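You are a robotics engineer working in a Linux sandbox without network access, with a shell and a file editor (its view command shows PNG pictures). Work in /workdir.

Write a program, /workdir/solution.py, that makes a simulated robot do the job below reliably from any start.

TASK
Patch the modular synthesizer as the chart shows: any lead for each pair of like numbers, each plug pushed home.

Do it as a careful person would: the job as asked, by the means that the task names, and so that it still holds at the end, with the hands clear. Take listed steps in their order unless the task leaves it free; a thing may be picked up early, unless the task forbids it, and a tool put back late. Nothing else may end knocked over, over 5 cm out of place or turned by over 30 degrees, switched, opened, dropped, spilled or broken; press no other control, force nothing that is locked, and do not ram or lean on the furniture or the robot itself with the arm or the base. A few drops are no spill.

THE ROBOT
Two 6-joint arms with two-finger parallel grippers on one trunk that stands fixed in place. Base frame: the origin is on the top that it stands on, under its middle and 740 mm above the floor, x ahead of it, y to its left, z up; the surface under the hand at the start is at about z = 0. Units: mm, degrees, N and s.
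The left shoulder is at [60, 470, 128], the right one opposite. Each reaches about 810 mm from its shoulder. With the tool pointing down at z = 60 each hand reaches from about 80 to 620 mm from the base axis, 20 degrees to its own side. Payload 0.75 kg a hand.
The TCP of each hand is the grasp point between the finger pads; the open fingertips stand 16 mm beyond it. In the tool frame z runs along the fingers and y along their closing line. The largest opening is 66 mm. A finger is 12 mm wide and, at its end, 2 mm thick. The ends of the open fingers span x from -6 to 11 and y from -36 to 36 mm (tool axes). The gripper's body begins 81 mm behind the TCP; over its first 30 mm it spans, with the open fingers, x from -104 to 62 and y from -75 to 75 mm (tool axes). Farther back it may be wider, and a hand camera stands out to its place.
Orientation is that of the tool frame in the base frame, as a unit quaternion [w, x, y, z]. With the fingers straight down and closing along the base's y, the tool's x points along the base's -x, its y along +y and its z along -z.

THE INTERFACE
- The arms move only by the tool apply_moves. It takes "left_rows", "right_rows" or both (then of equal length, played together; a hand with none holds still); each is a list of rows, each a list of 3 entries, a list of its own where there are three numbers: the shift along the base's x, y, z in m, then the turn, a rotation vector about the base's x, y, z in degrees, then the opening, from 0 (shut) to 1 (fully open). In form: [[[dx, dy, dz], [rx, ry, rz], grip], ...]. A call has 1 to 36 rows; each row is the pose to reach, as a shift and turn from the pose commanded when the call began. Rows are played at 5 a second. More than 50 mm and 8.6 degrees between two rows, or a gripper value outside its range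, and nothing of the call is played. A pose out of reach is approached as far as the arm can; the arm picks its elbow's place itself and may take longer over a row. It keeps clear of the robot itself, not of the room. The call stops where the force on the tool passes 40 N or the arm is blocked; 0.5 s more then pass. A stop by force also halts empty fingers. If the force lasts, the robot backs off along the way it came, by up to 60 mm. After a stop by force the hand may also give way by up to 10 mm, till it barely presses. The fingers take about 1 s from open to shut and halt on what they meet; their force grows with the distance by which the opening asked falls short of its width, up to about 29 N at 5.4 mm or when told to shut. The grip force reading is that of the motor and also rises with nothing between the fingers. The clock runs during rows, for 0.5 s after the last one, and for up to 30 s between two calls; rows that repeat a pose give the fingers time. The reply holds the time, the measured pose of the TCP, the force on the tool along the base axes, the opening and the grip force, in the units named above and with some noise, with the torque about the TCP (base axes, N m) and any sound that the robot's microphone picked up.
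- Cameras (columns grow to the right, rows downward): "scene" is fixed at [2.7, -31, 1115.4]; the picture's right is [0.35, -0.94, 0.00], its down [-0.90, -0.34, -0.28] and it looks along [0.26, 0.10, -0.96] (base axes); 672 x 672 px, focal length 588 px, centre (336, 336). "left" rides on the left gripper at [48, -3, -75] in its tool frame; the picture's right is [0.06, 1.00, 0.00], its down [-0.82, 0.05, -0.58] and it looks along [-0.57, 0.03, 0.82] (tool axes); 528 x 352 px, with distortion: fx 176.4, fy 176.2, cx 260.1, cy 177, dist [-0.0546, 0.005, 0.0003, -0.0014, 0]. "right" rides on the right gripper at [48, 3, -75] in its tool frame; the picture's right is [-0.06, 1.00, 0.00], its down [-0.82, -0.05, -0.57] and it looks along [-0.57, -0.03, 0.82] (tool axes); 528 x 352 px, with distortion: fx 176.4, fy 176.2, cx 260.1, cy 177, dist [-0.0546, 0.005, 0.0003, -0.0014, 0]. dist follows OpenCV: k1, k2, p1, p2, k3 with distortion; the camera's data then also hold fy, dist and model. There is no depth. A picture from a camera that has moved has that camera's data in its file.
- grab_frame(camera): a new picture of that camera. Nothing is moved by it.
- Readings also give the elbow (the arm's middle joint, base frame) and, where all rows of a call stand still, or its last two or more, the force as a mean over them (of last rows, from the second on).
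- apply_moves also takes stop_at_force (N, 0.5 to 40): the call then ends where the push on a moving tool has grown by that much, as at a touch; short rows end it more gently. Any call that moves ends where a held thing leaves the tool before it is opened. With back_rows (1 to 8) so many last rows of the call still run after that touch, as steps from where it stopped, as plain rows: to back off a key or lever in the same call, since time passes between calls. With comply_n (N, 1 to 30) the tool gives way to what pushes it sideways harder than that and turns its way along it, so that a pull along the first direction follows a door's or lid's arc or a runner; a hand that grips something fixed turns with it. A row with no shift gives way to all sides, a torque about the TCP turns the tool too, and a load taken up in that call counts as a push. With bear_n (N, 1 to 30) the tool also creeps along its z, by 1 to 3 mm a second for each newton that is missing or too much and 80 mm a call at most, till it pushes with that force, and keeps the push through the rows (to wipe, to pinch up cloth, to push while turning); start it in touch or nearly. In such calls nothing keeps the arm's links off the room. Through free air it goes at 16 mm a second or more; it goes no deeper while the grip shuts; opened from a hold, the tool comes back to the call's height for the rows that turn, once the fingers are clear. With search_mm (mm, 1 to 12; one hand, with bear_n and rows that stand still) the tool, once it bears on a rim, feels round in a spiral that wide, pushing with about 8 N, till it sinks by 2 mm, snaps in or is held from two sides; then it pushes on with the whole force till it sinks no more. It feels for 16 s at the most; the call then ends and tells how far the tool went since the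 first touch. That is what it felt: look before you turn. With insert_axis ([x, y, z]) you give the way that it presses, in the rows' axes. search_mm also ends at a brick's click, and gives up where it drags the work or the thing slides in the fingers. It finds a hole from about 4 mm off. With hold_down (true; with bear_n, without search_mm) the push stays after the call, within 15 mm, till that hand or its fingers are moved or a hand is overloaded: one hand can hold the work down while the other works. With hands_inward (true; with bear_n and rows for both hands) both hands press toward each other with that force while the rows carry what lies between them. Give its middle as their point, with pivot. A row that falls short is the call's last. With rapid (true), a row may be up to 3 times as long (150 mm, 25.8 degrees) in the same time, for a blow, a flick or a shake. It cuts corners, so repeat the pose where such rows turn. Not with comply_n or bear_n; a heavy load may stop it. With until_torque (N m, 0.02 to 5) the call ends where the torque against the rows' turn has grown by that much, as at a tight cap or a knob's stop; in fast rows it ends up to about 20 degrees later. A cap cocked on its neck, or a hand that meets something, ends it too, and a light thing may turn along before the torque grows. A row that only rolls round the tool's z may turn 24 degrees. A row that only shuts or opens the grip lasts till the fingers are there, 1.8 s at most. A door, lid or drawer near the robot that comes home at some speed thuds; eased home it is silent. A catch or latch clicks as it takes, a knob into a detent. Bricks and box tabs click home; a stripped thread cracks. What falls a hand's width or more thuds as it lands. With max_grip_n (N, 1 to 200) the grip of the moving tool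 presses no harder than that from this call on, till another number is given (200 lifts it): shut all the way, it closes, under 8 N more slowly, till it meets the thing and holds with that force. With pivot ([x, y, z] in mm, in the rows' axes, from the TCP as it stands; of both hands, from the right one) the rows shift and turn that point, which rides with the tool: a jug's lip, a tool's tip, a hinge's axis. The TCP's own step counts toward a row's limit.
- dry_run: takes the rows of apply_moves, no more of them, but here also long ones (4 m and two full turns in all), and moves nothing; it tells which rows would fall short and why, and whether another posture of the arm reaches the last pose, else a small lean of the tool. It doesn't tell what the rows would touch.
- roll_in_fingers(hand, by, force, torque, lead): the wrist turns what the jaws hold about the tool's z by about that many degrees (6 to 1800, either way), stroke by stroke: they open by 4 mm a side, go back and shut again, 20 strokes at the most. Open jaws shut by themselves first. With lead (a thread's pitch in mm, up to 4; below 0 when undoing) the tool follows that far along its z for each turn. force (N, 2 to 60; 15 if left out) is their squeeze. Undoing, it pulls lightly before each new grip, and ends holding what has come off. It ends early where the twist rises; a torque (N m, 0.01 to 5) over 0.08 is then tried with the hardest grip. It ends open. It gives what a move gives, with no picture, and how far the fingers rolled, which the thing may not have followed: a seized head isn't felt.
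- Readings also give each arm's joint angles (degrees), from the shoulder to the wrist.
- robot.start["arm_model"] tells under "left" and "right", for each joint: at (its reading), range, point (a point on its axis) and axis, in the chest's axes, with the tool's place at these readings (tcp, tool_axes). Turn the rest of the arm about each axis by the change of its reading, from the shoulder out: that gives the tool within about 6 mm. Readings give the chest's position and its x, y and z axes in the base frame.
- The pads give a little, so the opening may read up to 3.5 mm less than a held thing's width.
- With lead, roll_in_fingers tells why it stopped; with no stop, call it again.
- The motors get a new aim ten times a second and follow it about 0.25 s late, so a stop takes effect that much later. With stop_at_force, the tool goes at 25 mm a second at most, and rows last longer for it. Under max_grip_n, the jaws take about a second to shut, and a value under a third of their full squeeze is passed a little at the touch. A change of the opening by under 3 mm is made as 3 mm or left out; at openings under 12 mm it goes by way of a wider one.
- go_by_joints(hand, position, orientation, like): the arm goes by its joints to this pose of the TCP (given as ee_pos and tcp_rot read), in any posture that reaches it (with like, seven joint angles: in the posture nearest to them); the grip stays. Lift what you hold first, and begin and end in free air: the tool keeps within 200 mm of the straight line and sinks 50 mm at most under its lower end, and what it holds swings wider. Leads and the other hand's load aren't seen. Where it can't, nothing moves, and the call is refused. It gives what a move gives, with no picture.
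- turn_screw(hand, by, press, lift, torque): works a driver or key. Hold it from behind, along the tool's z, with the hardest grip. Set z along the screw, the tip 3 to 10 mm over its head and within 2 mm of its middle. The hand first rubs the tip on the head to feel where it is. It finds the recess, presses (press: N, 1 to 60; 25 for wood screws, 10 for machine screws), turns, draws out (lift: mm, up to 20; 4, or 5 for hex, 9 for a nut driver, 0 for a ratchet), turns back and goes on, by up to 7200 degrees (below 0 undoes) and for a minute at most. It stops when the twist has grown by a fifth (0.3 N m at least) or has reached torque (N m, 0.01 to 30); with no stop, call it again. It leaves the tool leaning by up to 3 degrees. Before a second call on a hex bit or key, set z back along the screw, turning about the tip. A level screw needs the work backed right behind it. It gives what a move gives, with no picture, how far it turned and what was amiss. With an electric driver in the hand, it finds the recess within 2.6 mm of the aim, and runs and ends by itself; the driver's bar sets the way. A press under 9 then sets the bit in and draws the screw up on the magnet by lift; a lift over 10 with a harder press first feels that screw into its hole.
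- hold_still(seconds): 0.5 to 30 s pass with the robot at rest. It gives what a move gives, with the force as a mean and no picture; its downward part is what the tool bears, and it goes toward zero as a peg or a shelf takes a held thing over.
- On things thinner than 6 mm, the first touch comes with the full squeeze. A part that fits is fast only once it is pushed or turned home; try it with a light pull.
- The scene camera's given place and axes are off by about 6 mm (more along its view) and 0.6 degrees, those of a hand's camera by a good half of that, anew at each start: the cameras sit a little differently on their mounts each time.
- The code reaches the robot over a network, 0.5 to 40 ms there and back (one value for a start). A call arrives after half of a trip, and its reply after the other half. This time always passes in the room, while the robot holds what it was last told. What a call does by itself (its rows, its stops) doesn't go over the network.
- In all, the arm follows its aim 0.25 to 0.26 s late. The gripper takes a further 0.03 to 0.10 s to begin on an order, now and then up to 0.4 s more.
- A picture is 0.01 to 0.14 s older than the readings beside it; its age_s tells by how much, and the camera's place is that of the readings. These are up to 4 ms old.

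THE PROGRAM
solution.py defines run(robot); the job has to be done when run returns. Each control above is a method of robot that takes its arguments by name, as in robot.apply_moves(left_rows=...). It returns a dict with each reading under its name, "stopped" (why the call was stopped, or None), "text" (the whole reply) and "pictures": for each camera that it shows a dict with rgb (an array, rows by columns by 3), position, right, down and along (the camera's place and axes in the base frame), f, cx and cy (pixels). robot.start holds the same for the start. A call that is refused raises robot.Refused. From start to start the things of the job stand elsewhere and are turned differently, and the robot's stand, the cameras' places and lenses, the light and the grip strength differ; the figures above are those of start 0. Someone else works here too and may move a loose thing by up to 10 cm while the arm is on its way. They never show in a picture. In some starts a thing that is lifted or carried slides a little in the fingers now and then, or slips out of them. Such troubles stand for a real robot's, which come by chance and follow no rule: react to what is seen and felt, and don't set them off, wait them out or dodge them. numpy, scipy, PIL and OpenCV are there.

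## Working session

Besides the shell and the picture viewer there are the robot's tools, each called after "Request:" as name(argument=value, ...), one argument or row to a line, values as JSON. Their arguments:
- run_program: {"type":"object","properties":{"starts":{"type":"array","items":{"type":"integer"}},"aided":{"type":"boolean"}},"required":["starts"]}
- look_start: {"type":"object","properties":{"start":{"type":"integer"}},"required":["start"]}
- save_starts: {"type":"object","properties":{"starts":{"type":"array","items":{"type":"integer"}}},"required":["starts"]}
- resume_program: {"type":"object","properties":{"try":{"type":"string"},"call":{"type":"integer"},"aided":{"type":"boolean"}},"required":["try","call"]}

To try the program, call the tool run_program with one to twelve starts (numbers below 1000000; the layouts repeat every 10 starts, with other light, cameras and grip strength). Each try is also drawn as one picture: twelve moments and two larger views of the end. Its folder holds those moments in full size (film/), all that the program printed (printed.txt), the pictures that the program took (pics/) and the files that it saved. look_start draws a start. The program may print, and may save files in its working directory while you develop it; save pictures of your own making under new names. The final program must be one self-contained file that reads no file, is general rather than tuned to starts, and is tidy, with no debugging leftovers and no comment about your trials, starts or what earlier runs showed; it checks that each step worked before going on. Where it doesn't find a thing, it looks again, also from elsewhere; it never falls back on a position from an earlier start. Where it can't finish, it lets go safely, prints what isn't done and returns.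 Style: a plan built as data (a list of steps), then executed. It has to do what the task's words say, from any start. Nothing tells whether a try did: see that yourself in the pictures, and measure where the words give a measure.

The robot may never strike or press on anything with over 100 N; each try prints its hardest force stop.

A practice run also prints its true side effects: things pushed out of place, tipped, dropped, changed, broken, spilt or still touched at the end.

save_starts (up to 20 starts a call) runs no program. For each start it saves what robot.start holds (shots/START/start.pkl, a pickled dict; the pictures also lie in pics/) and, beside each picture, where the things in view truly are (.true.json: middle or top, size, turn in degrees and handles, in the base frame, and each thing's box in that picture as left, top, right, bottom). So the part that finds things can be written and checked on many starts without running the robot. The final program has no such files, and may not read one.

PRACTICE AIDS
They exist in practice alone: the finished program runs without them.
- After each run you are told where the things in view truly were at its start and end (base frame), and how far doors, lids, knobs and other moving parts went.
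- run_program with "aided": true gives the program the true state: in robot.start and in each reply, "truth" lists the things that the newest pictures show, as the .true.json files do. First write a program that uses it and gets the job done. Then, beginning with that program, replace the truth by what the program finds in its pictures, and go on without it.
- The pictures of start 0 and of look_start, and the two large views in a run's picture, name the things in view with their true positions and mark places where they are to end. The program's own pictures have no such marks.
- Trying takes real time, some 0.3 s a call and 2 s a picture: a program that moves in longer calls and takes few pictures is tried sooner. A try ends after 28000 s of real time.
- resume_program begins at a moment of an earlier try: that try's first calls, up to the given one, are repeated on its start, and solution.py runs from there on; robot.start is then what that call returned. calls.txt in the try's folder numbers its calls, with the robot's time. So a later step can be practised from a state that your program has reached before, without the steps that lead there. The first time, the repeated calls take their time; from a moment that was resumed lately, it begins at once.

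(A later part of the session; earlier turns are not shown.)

Request:
run_program(
  starts=[130,131,132,133,134,135,136,137,138,139],
)

```text
start 130: the program ran to its end; ended at 1477 s after 1094 calls; force stops 0; side effects: none; picture: runs/058_start130/film.png
truly, at the start (base frame, mm): red patch lead middle [206.0, 391.0, 2.0]; red plug middle [173.0, 282.0, 3.0], turned 168.0 degrees; red plug middle [206.0, 285.0, 3.0], turned 167.0 degrees; orange patch lead middle [245.0, 397.0, 0.0]; orange plug middle [247.0, 290.0, 3.0], turned 35.0 degrees; orange plug middle [277.0, 289.0, 3.0], turned -178.0 degrees; yellow patch lead middle [315.0, 416.0, 0.0]; yellow plug middle [311.0, 306.0, 3.0], turned 21.0 degrees; yellow plug middle [343.0, 310.0, 3.0], turned 36.0 degrees; green patch lead middle [374.0, 411.0, 0.0]; green plug middle [371.0, 301.0, 3.0], turned 160.0 degrees; green plug middle [404.0, 305.0, 3.0], turned 172.0 degrees; blue patch lead middle [512.0, 447.0, 0.0]; blue plug middle [474.0, 344.0, 3.0], turned 74.0 degrees; blue plug middle [507.0, 337.0, 3.0], turned 14.0 degrees; purple patch lead middle [209.0, -331.0, 0.0]
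truly, at the end (base frame, mm): red patch lead middle [304.0, 55.0, 91.0]; red plug middle [247.0, 36.0, 59.0], turned -53.0 degrees; red plug middle [235.0, 66.0, 59.0], turned -175.0 degrees; orange patch lead middle [227.0, -2.0, 126.0]; orange plug middle [272.0, -126.0, 59.0], turned -52.0 degrees; orange plug middle [173.0, 110.0, 59.0], turned -159.0 degrees; yellow patch lead middle [270.0, 149.0, 87.0]; yellow plug middle [197.0, 155.0, 59.0], turned -164.0 degrees; yellow plug middle [222.0, 96.0, 59.0], turned -120.0 degrees; green patch lead middle [261.0, 111.0, 90.0]; green plug middle [210.0, 125.0, 59.0], turned -157.0 degrees; green plug middle [185.0, 80.0, 59.0], turned -110.0 degrees; blue patch lead middle [313.0, -54.0, 100.0]; blue plug middle [247.0, -67.0, 59.0], turned -170.0 degrees; blue plug middle [260.0, -97.0, 59.0], turned -94.0 degrees; purple patch lead middle [326.0, 17.0, 89.0]

start 131: the program ran to its end; ended at 1315 s after 992 calls; force stops 0; side effects: none; picture: runs/058_start131/film.png
truly, at the start (base frame, mm): red patch lead middle [284.0, 354.0, -1.0]; red plug middle [252.0, 249.0, 2.0], turned 145.0 degrees; red plug middle [285.0, 244.0, 2.0], turned 15.0 degrees; orange patch lead middle [352.0, 374.0, -1.0]; orange plug middle [327.0, 266.0, 2.0], turned 10.0 degrees; orange plug middle [360.0, 264.0, 2.0], turned 25.0 degrees; yellow patch lead middle [398.0, 331.0, -1.0]; yellow plug middle [390.0, 221.0, 2.0], turned 19.0 degrees; yellow plug middle [423.0, 223.0, 2.0], turned 34.0 degrees; green patch lead middle [485.0, 343.0, -1.0]; green plug middle [462.0, 235.0, 2.0], turned 155.0 degrees; green plug middle [495.0, 233.0, 2.0], turned 158.0 degrees; blue patch lead middle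 [601.0, 336.0, -1.0]; blue plug middle [573.0, 230.0, 2.0], turned 80.0 degrees; blue plug middle [605.0, 226.0, 2.0], turned 19.0 degrees; purple patch lead middle [261.0, -398.0, 1.0]
truly, at the end (base frame, mm): red patch lead middle [334.0, 10.0, 85.0]; red plug middle [275.0, 40.0, 58.0], turned 167.0 degrees; red plug middle [267.0, 9.0, 58.0], turned -150.0 degrees; orange patch lead middle [356.0, 85.0, 87.0]; orange plug middle [302.0, 132.0, 58.0], turned 153.0 degrees; orange plug middle [284.0, 71.0, 58.0], turned -140.0 degrees; yellow patch lead middle [325.0, 59.0, 93.0]; yellow plug middle [293.0, 102.0, 58.0], turned 165.0 degrees; yellow plug middle [246.0, 82.0, 58.0], turned -130.0 degrees; green patch lead middle [262.0, -105.0, 98.0]; green plug middle [202.0, -72.0, 58.0], turned 164.0 degrees; green plug middle [193.0, -103.0, 58.0], turned -143.0 degrees; blue patch lead middle [307.0, 65.0, 100.0]; blue plug middle [263.0, 143.0, 58.0], turned 159.0 degrees; blue plug middle [228.0, 20.0, 58.0], turned -148.0 degrees; purple patch lead middle [317.0, -52.0, 87.0]

start 132: the program ran to its end; ended at 1590 s after 1166 calls; force stops 0; side effects: none; picture: runs/058_start132/film.png
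truly, at the start (base frame, mm): red patch lead middle [214.0, 218.0, 1.0]; red plug middle [186.0, 123.0, 4.0], turned 67.0 degrees; red plug middle [215.0, 107.0, 4.0], turned 116.0 degrees; orange patch lead middle [249.0, 351.0, 1.0]; orange plug middle [233.0, 242.0, 4.0], turned 6.0 degrees; orange plug middle [266.0, 242.0, 4.0], turned 38.0 degrees; yellow patch lead middle [328.0, 351.0, 1.0]; yellow plug middle [324.0, 241.0, 4.0], turned 21.0 degrees; yellow plug middle [357.0, 245.0, 4.0], turned 36.0 degrees; green patch lead middle [397.0, 396.0, 1.0]; green plug middle [400.0, 286.0, 4.0], turned 169.0 degrees; green plug middle [433.0, 292.0, 4.0], turned 172.0 degrees; blue patch lead middle [514.0, 391.0, 1.0]; blue plug middle [518.0, 282.0, 4.0], turned 96.0 degrees; blue plug middle [550.0, 288.0, 4.0], turned 36.0 degrees; purple patch lead middle [266.0, -293.0, 1.0]
truly, at the end (base frame, mm): red patch lead middle [380.0, 46.0, 70.0]; red plug middle [325.0, 60.0, 60.0], turned 129.0 degrees; red plug middle [327.0, 28.0, 60.0], turned -107.0 degrees; orange patch lead middle [398.0, -20.0, 95.0]; orange plug middle [330.0, -4.0, 60.0], turned -179.0 degrees; orange plug middle [333.0, -36.0, 60.0], turned -135.0 degrees; yellow patch lead middle [384.0, 132.0, 87.0]; yellow plug middle [317.0, 156.0, 60.0], turned -173.0 degrees; yellow plug middle [322.0, 92.0, 60.0], turned -131.0 degrees; green patch lead middle [364.0, 95.0, 91.0]; green plug middle [319.0, 124.0, 60.0], turned -177.0 degrees; green plug middle [282.0, 89.0, 60.0], turned -112.0 degrees; blue patch lead middle [354.0, 14.0, 103.0]; blue plug middle [285.0, 57.0, 60.0], turned 175.0 degrees; blue plug middle [293.0, -39.0, 60.0], turned -121.0 degrees; purple patch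 lead middle [402.0, -76.0, 91.0]
Trying again: the cord has caught on a hand.

start 133: the program ran to its end; ended at 1363 s after 1021 calls; force stops 0; side effects: none; picture: runs/058_start133/film.png
truly, at the start (base frame, mm): red patch lead middle [154.0, 302.0, 2.0]; red plug middle [82.0, 218.0, 5.0], turned 121.0 degrees; red plug middle [110.0, 200.0, 5.0], turned -9.0 degrees; orange patch lead middle [278.0, 376.0, 2.0]; orange plug middle [273.0, 266.0, 5.0], turned 21.0 degrees; orange plug middle [306.0, 269.0, 5.0], turned 35.0 degrees; yellow patch lead middle [373.0, 409.0, 2.0]; yellow plug middle [348.0, 301.0, 5.0], turned 11.0 degrees; yellow plug middle [381.0, 299.0, 5.0], turned 25.0 degrees; green patch lead middle [435.0, 364.0, 2.0]; green plug middle [422.0, 255.0, 5.0], turned 161.0 degrees; green plug middle [455.0, 256.0, 5.0], turned 163.0 degrees; blue patch lead middle [523.0, 398.0, 2.0]; blue plug middle [489.0, 293.0, 5.0], turned 77.0 degrees; blue plug middle [522.0, 288.0, 5.0], turned 17.0 degrees; purple patch lead middle [104.0, -288.0, 2.0]
truly, at the end (base frame, mm): red patch lead middle [338.0, 45.0, 93.0]; red plug middle [280.0, 80.0, 61.0], turned 169.0 degrees; red plug middle [270.0, 50.0, 61.0], turned -170.0 degrees; orange patch lead middle [317.0, -10.0, 91.0]; orange plug middle [259.0, 19.0, 61.0], turned 150.0 degrees; orange plug middle [249.0, -11.0, 61.0], turned -125.0 degrees; yellow patch lead middle [282.0, -42.0, 98.0]; yellow plug middle [222.0, 33.0, 61.0], turned 162.0 degrees; yellow plug middle [217.0, -101.0, 61.0], turned -148.0 degrees; green patch lead middle [282.0, 16.0, 113.0]; green plug middle [211.0, 2.0, 61.0], turned -93.0 degrees; green plug middle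 [243.0, 93.0, 61.0], turned 144.0 degrees; blue patch lead middle [315.0, 108.0, 106.0]; blue plug middle [274.0, 184.0, 61.0], turned 171.0 degrees; blue plug middle [232.0, 63.0, 61.0], turned -132.0 degrees; purple patch lead middle [275.0, -97.0, 80.0]

start 134: the program ran to its end; ended at 1365 s after 1031 calls; force stops 0; side effects: none; picture: runs/058_start134/film.png
truly, at the start (base frame, mm): red patch lead middle [177.0, 304.0, 0.0]; red plug middle [109.0, 218.0, 1.0], turned 164.0 degrees; red plug middle [134.0, 209.0, -1.0], turned 164.0 degrees; orange patch lead middle [245.0, 349.0, -2.0]; orange plug middle [257.0, 249.0, 0.0], turned -5.0 degrees; orange plug middle [294.0, 243.0, -1.0], turned 32.0 degrees; yellow patch lead middle [366.0, 347.0, -2.0]; yellow plug middle [353.0, 239.0, -1.0], turned 175.0 degrees; yellow plug middle [384.0, 239.0, -1.0], turned 10.0 degrees; green patch lead middle [397.0, 392.0, -2.0]; green plug middle [410.0, 288.0, 0.0], turned -33.0 degrees; green plug middle [446.0, 288.0, -1.0], turned -169.0 degrees; blue patch lead middle [561.0, 351.0, -3.0]; blue plug middle [536.0, 244.0, -1.0], turned 81.0 degrees; blue plug middle [569.0, 241.0, -1.0], turned 21.0 degrees; purple patch lead middle [193.0, -331.0, -3.0]
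truly, at the end (base frame, mm): red patch lead middle [338.0, 22.0, 74.0]; red plug middle [284.0, 51.0, 55.0], turned -9.0 degrees; red plug middle [279.0, 19.0, 55.0], turned -96.0 degrees; orange patch lead middle [353.0, 85.0, 87.0]; orange plug middle [302.0, 145.0, 55.0], turned -10.0 degrees; orange plug middle [290.0, 82.0, 55.0], turned 83.0 degrees; yellow patch lead middle [334.0, 78.0, 89.0]; yellow plug middle [296.0, 114.0, 55.0], turned 173.0 degrees; yellow plug middle [251.0, 90.0, 55.0], turned -129.0 degrees; green patch lead middle [303.0, -71.0, 93.0]; green plug middle [233.0, -5.0, 55.0], turned 164.0 degrees; green plug middle [249.0, -138.0, 55.0], turned -127.0 degrees; blue patch lead middle [274.0, -11.0, 106.0]; blue plug middle [257.0, 121.0, 55.0], turned 156.0 degrees; blue plug middle [210.0, -131.0, 55.0], turned -137.0 degrees; purple patch lead middle [334.0, -39.0, 85.0]

start 135: the program ran to its end; ended at 1600 s after 1187 calls; force stops 0; side effects: none; picture: runs/058_start135/film.png
truly, at the start (base frame, mm): red patch lead middle [275.0, 324.0, 1.0]; red plug middle [205.0, 239.0, 2.0], turned -32.0 degrees; red plug middle [234.0, 222.0, 2.0], turned -32.0 degrees; orange patch lead middle [295.0, 316.0, 5.0]; orange plug middle [301.0, 204.0, 2.0], turned 3.0 degrees; orange plug middle [337.0, 223.0, 2.0], turned 30.0 degrees; yellow patch lead middle [438.0, 325.0, 2.0]; yellow plug middle [369.0, 236.0, 2.0], turned 149.0 degrees; yellow plug middle [402.0, 225.0, 2.0], turned 148.0 degrees; green patch lead middle [473.0, 342.0, 5.0]; green plug middle [441.0, 236.0, 3.0], turned 178.0 degrees; green plug middle [476.0, 233.0, 2.0], turned 176.0 degrees; blue patch lead middle [506.0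, 346.0, 2.0]; blue plug middle [506.0, 239.0, 2.0], turned 14.0 degrees; blue plug middle [547.0, 239.0, 2.0], turned 13.0 degrees; purple patch lead middle [188.0, -370.0, 1.0]
truly, at the end (base frame, mm): red patch lead middle [319.0, 37.0, 84.0]; red plug middle [255.0, 30.0, 58.0], turned -161.0 degrees; red plug middle [262.0, -1.0, 58.0], turned -106.0 degrees; orange patch lead middle [312.0, -88.0, 124.0]; orange plug middle [229.0, -40.0, 58.0], turned 8.0 degrees; orange plug middle [293.0, -158.0, 58.0], turned 111.0 degrees; yellow patch lead middle [291.0, 69.0, 92.0]; yellow plug middle [243.0, 93.0, 58.0], turned -179.0 degrees; yellow plug middle [210.0, 54.0, 58.0], turned -94.0 degrees; green patch lead middle [308.0, -105.0, 95.0]; green plug middle [248.0, -135.0, 58.0], turned 75.0 degrees; green plug middle [241.0, -103.0, 58.0], turned 8.0 degrees; blue patch lead middle [266.0, -32.0, 117.0]; blue plug middle [204.0, 85.0, 58.0], turned -164.0 degrees; blue plug middle [254.0, -166.0, 58.0], turned -138.0 degrees; purple patch lead middle [336.0, -39.0, 92.0]

start 136: the program ran to its end; ended at 1341 s after 1013 calls; force stops 0; side effects: none; picture: runs/058_start136/film.png
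truly, at the start (base frame, mm): red patch lead middle [136.0, 235.0, -5.0]; red plug middle [103.0, 130.0, -2.0], turned 144.0 degrees; red plug middle [136.0, 125.0, -2.0], turned 14.0 degrees; orange patch lead middle [284.0, 380.0, -5.0]; orange plug middle [247.0, 276.0, -2.0], turned 4.0 degrees; orange plug middle [279.0, 270.0, -2.0], turned 18.0 degrees; yellow patch lead middle [340.0, 403.0, -5.0]; yellow plug middle [322.0, 294.0, -2.0], turned 14.0 degrees; yellow plug middle [355.0, 294.0, -2.0], turned 29.0 degrees; green patch lead middle [399.0, 391.0, -5.0]; green plug middle [389.0, 281.0, -2.0], turned 161.0 degrees; green plug middle [422.0, 283.0, -2.0], turned 165.0 degrees; blue patch lead middle [466.0, 437.0, -5.0]; blue plug middle [470.0, 327.0, -2.0], turned 97.0 degrees; blue plug middle [503.0, 333.0, -2.0], turned 36.0 degrees; purple patch lead middle [187.0, -247.0, -5.0]
truly, at the end (base frame, mm): red patch lead middle [372.0, 77.0, 84.0]; red plug middle [307.0, 92.0, 54.0], turned -177.0 degrees; red plug middle [306.0, 60.0, 54.0], turned -140.0 degrees; orange patch lead middle [359.0, -16.0, 79.0]; orange plug middle [303.0, -4.0, 54.0], turned -84.0 degrees; orange plug middle [305.0, 28.0, 54.0], turned 172.0 degrees; yellow patch lead middle [350.0, 117.0, 91.0]; yellow plug middle [310.0, 156.0, 54.0], turned 172.0 degrees; yellow plug middle [269.0, 125.0, 54.0], turned -144.0 degrees; green patch lead middle [343.0, -25.0, 97.0]; green plug middle [265.0, 29.0, 54.0], turned 169.0 degrees; green plug middle [300.0, -100.0, 54.0], turned -116.0 degrees; blue patch lead middle [331.0, 47.0, 94.0]; blue plug middle [267.0, 93.0, 54.0], turned 177.0 degrees; blue plug middle [263.0, -3.0, 54.0], turned -120.0 degrees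; purple patch lead middle [368.0, -55.0, 86.0]

start 137: the program ran to its end; ended at 1509 s after 1114 calls; force stops 0; side effects: none; picture: runs/058_start137/film.png
truly, at the start (base frame, mm): red patch lead middle [218.0, 350.0, -1.0]; red plug middle [154.0, 256.0, 1.0], turned 151.0 degrees; red plug middle [187.0, 249.0, 1.0], turned 150.0 degrees; orange patch lead middle [261.0, 328.0, -1.0]; orange plug middle [260.0, 216.0, 1.0], turned -178.0 degrees; orange plug middle [290.0, 225.0, 1.0], turned -171.0 degrees; yellow patch lead middle [363.0, 361.0, -1.0]; yellow plug middle [357.0, 249.0, 1.0], turned -178.0 degrees; yellow plug middle [386.0, 255.0, 1.0], turned -176.0 degrees; green patch lead middle [409.0, 360.0, 0.0]; green plug middle [424.0, 254.0, 1.0], turned -167.0 degrees; green plug middle [455.0, 258.0, 1.0], turned -163.0 degrees; blue patch lead middle [568.0, 382.0, -2.0]; blue plug middle [500.0, 295.0, 1.0], turned 57.0 degrees; blue plug middle [529.0, 279.0, 1.0], turned -4.0 degrees; purple patch lead middle [218.0, -327.0, -2.0]
truly, at the end (base frame, mm): red patch lead middle [388.0, 30.0, 83.0]; red plug middle [326.0, 22.0, 57.0], turned -176.0 degrees; red plug middle [332.0, -9.0, 57.0], turned -90.0 degrees; orange patch lead middle [403.0, -54.0, 82.0]; orange plug middle [338.0, -40.0, 57.0], turned -3.0 degrees; orange plug middle [344.0, -72.0, 57.0], turned 110.0 degrees; yellow patch lead middle [361.0, 64.0, 93.0]; yellow plug middle [314.0, 85.0, 57.0], turned -179.0 degrees; yellow plug middle [281.0, 46.0, 57.0], turned -90.0 degrees; green patch lead middle [290.0, -48.0, 89.0]; green plug middle [275.0, 78.0, 57.0], turned -5.0 degrees; green plug middle [322.0, -174.0, 57.0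], turned 6.0 degrees; blue patch lead middle [378.0, -110.0, 98.0]; blue plug middle [310.0, -111.0, 57.0], turned -178.0 degrees; blue plug middle [317.0, -142.0, 57.0], turned -105.0 degrees; purple patch lead middle [417.0, -107.0, 87.0]

start 138: the program ran to its end; ended at 1602 s after 1151 calls; force stops 0; side effects: none; picture: runs/058_start138/film.png
truly, at the start (base frame, mm): red patch lead middle [213.0, 331.0, -6.0]; red plug middle [138.0, 251.0, -4.0], turned 118.0 degrees; red plug middle [165.0, 232.0, -4.0], turned -12.0 degrees; orange patch lead middle [362.0, 405.0, -6.0]; orange plug middle [317.0, 304.0, -4.0], turned -1.0 degrees; orange plug middle [349.0, 296.0, -4.0], turned 14.0 degrees; yellow patch lead middle [416.0, 390.0, -6.0]; yellow plug middle [389.0, 284.0, -4.0], turned 9.0 degrees; yellow plug middle [422.0, 281.0, -4.0], turned 24.0 degrees; green patch lead middle [497.0, 271.0, -6.0]; green plug middle [414.0, 198.0, -4.0], turned 119.0 degrees; green plug middle [439.0, 177.0, -4.0], turned 122.0 degrees; blue patch lead middle [603.0, 383.0, -6.0]; blue plug middle [585.0, 274.0, -4.0], turned 85.0 degrees; blue plug middle [618.0, 274.0, -4.0], turned 25.0 degrees; purple patch lead middle [100.0, -256.0, -6.0]
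truly, at the end (base frame, mm): red patch lead middle [332.0, 63.0, 80.0]; red plug middle [271.0, 89.0, 52.0], turned 165.0 degrees; red plug middle [266.0, 58.0, 52.0], turned -158.0 degrees; orange patch lead middle [345.0, 149.0, 81.0]; orange plug middle [285.0, 184.0, 52.0], turned 177.0 degrees; orange plug middle [275.0, 121.0, 52.0], turned -143.0 degrees; yellow patch lead middle [317.0, 114.0, 88.0]; yellow plug middle [280.0, 153.0, 52.0], turned 160.0 degrees; yellow plug middle [236.0, 127.0, 52.0], turned -115.0 degrees; green patch lead middle [289.0, 37.0, 91.0]; green plug middle [231.0, 95.0, 52.0], turned 175.0 degrees; green plug middle [217.0, 0.0, 52.0], turned -156.0 degrees; blue patch lead middle [300.0, 122.0, 93.0]; blue plug middle [245.0, 190.0, 52.0], turned 176.0 degrees; blue plug middle [226.0, 63.0, 52.0], turned -135.0 degrees; purple patch lead middle [324.0, 4.0, 83.0]

start 139: the program ran to its end; ended at 1511 s after 1092 calls; force stops 0; side effects: none; picture: runs/058_start139/film.png
truly, at the start (base frame, mm): red patch lead middle [183.0, 334.0, -2.0]; red plug middle [155.0, 228.0, 0.0], turned 0.0 degrees; orange patch lead middle [252.0, 367.0, -2.0]; orange plug middle [208.0, 266.0, 0.0], turned 0.0 degrees; orange plug middle [240.0, 258.0, 0.0], turned 16.0 degrees; yellow patch lead middle [406.0, 332.0, -2.0]; yellow plug middle [370.0, 228.0, 0.0], turned 5.0 degrees; yellow plug middle [402.0, 222.0, 0.0], turned 20.0 degrees; green patch lead middle [464.0, 347.0, -2.0]; green plug middle [438.0, 240.0, 0.0], turned 153.0 degrees; green plug middle [471.0, 238.0, 0.0], turned 156.0 degrees; blue patch lead middle [543.0, 391.0, -2.0]; blue plug middle [519.0, 284.0, 0.0], turned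 82.0 degrees; blue plug middle [552.0, 281.0, 0.0], turned 22.0 degrees; purple patch lead middle [85.0, -233.0, -2.0]; purple plug middle [128.0, -131.0, 0.0], turned -22.0 degrees
truly, at the end (base frame, mm): red patch lead middle [393.0, 21.0, 88.0]; red plug middle [331.0, 47.0, 56.0], turned 175.0 degrees; red plug middle [326.0, 15.0, 56.0], turned -160.0 degrees; orange patch lead middle [383.0, -47.0, 88.0]; orange plug middle [321.0, -16.0, 56.0], turned 173.0 degrees; orange plug middle [316.0, -48.0, 56.0], turned -154.0 degrees; yellow patch lead middle [375.0, 65.0, 95.0]; yellow plug middle [340.0, 111.0, 56.0], turned 158.0 degrees; yellow plug middle [296.0, 85.0, 56.0], turned -144.0 degrees; green patch lead middle [355.0, -74.0, 99.0]; green plug middle [282.0, -10.0, 56.0], turned 169.0 degrees; green plug middle [302.0, -143.0, 56.0], turned -137.0 degrees; blue patch lead middle [336.0, -84.0, 104.0]; blue plug middle [272.0, -73.0, 56.0], turned 177.0 degrees; blue plug middle [267.0, -105.0, 56.0], turned -127.0 degrees; purple patch lead middle [372.0, -81.0, 94.0]
```

```bash
cd /workdir && ls runs/058_start130/film | tail -6; cmp solution.py sol_058.py && cmp solution.py runs/058_start139/solution.py && echo same; python3 - <<'E'
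import cv2,glob,os,numpy as np
ims=[]
for d in sorted(glob.glob('runs/058_*')):
    f=cv2.imread(d+'/film.png')[680:920,170:520]
    last=max(glob.glob(d+'/pics/*.png'),key=lambda f:int(os.path.basename(f).split('_')[0]))
    h=cv2.imread(last)[:190,10:518][::-1,::-1]
    im=np.hstack([cv2.resize(f,(277,190),interpolation=cv2.INTER_AREA),h]); cv2.putText(im,d[-3:],(4,16),0,.5,(0,255,255)); ims.append(im)
cv2.imwrite('v/m.png',np.vstack([np.hstack(ims[i:i+2]) for i in range(0,10,2)]))
E
```

```text
06_522s.png
07_682s.png
08_842s.png
09_1043s.png
10_1221s.png
11_1477s.png
same
```

View /workdir/v/m.png

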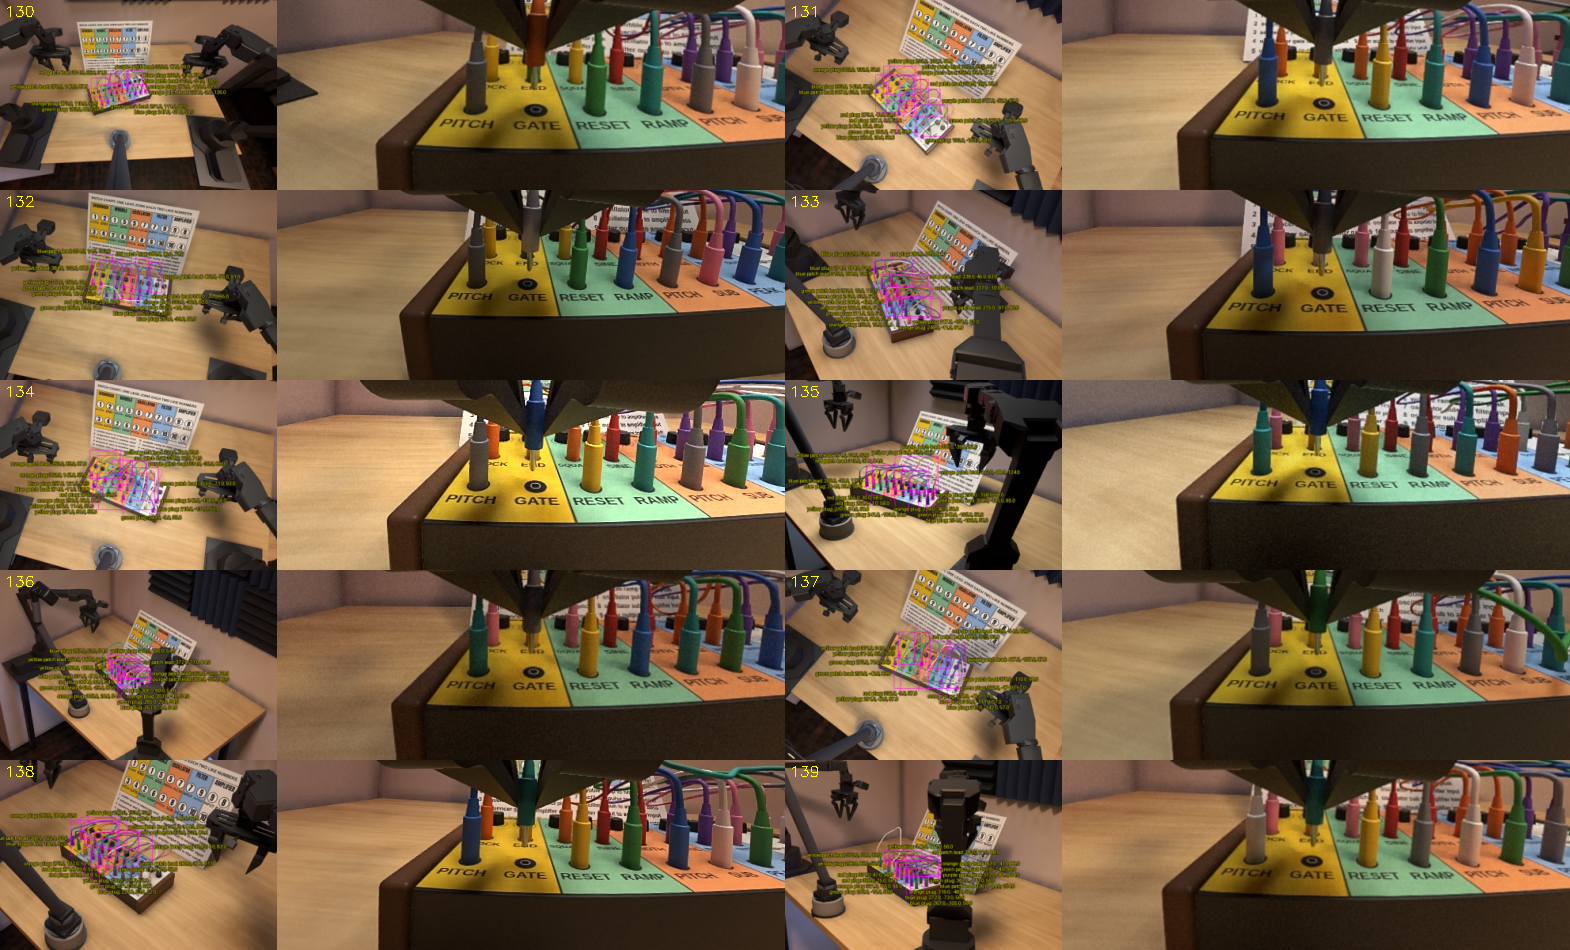

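```bash
cd /workdir && grep -nE 'print\(|open\(|pickle|truth|\bstarts\b|trial|layout [0-9]|TODO|DEV' solution.py; tail -48 solution.py
```

```text
1742:                print(f'Giving up: {trouble}.')
1744:            print(f'Trying again: {trouble}.')
1752:        print('Not done: no lead is plugged in.')
1756:            print(f'Not done: the lead between {one} and {other}.')

# A step is needed till so many ends of its pair are home. After a setback, work goes on from the step called restart.
Step = collections.namedtuple('Step', 'action subject ends restart')
SURVEY = [(Job.park, None), (Job.get_bearings, 'left'), (Job.get_bearings, 'right'), (Job.read_chart, None)]
PATCHING = [(Job.free_lead, 2), (Job.take_lead, 1), (Job.take_other_end, 1), (Job.check_holds, 2),
            (Job.check_panel, 1), (Job.plug_first, 1), (Job.plug_second, 2)]
ENDING = [Step(Job.give_up, None, None, 0), Step(Job.park, None, None, 1)]
TRIES = 8


def make_plan():
    plan = [Step(action, subject, None, n) for n, (action, subject) in enumerate(SURVEY)]
    for number in range(COLUMNS):
        plan += [Step(action, number, ends, len(plan)) for action, ends in PATCHING]
    return plan


def execute(job, plan):
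    """Carry out the steps, till all are done or one has failed too often."""
    n, setbacks, shaken = 0, collections.Counter(), False
    while n < len(plan):
        step = plan[n]
        try:
            if shaken:
                shaken = False
                job.recover()
            if step.ends is None or job.ends_home(step.subject) < step.ends:
                step.action(job, step.subject)
            n += 1
        except (Setback, job.robot.Refused) as trouble:
            n, shaken = step.restart, True
            setbacks[n] += 1
            if setbacks[n] == TRIES:
                print(f'Giving up: {trouble}.')
                return
            print(f'Trying again: {trouble}.')


def run(robot):
    job = Job(robot)
    execute(job, make_plan())
    execute(job, ENDING)
    if not job.pairs:
        print('Not done: no lead is plugged in.')
    for number, pair in enumerate(job.pairs):
        if job.ends_home(number) < 2:
            one, other = (f'jack {jack % COLUMNS + 1} of row {jack // COLUMNS + 1}' for jack in pair)
            print(f'Not done: the lead between {one} and {other}.')
```

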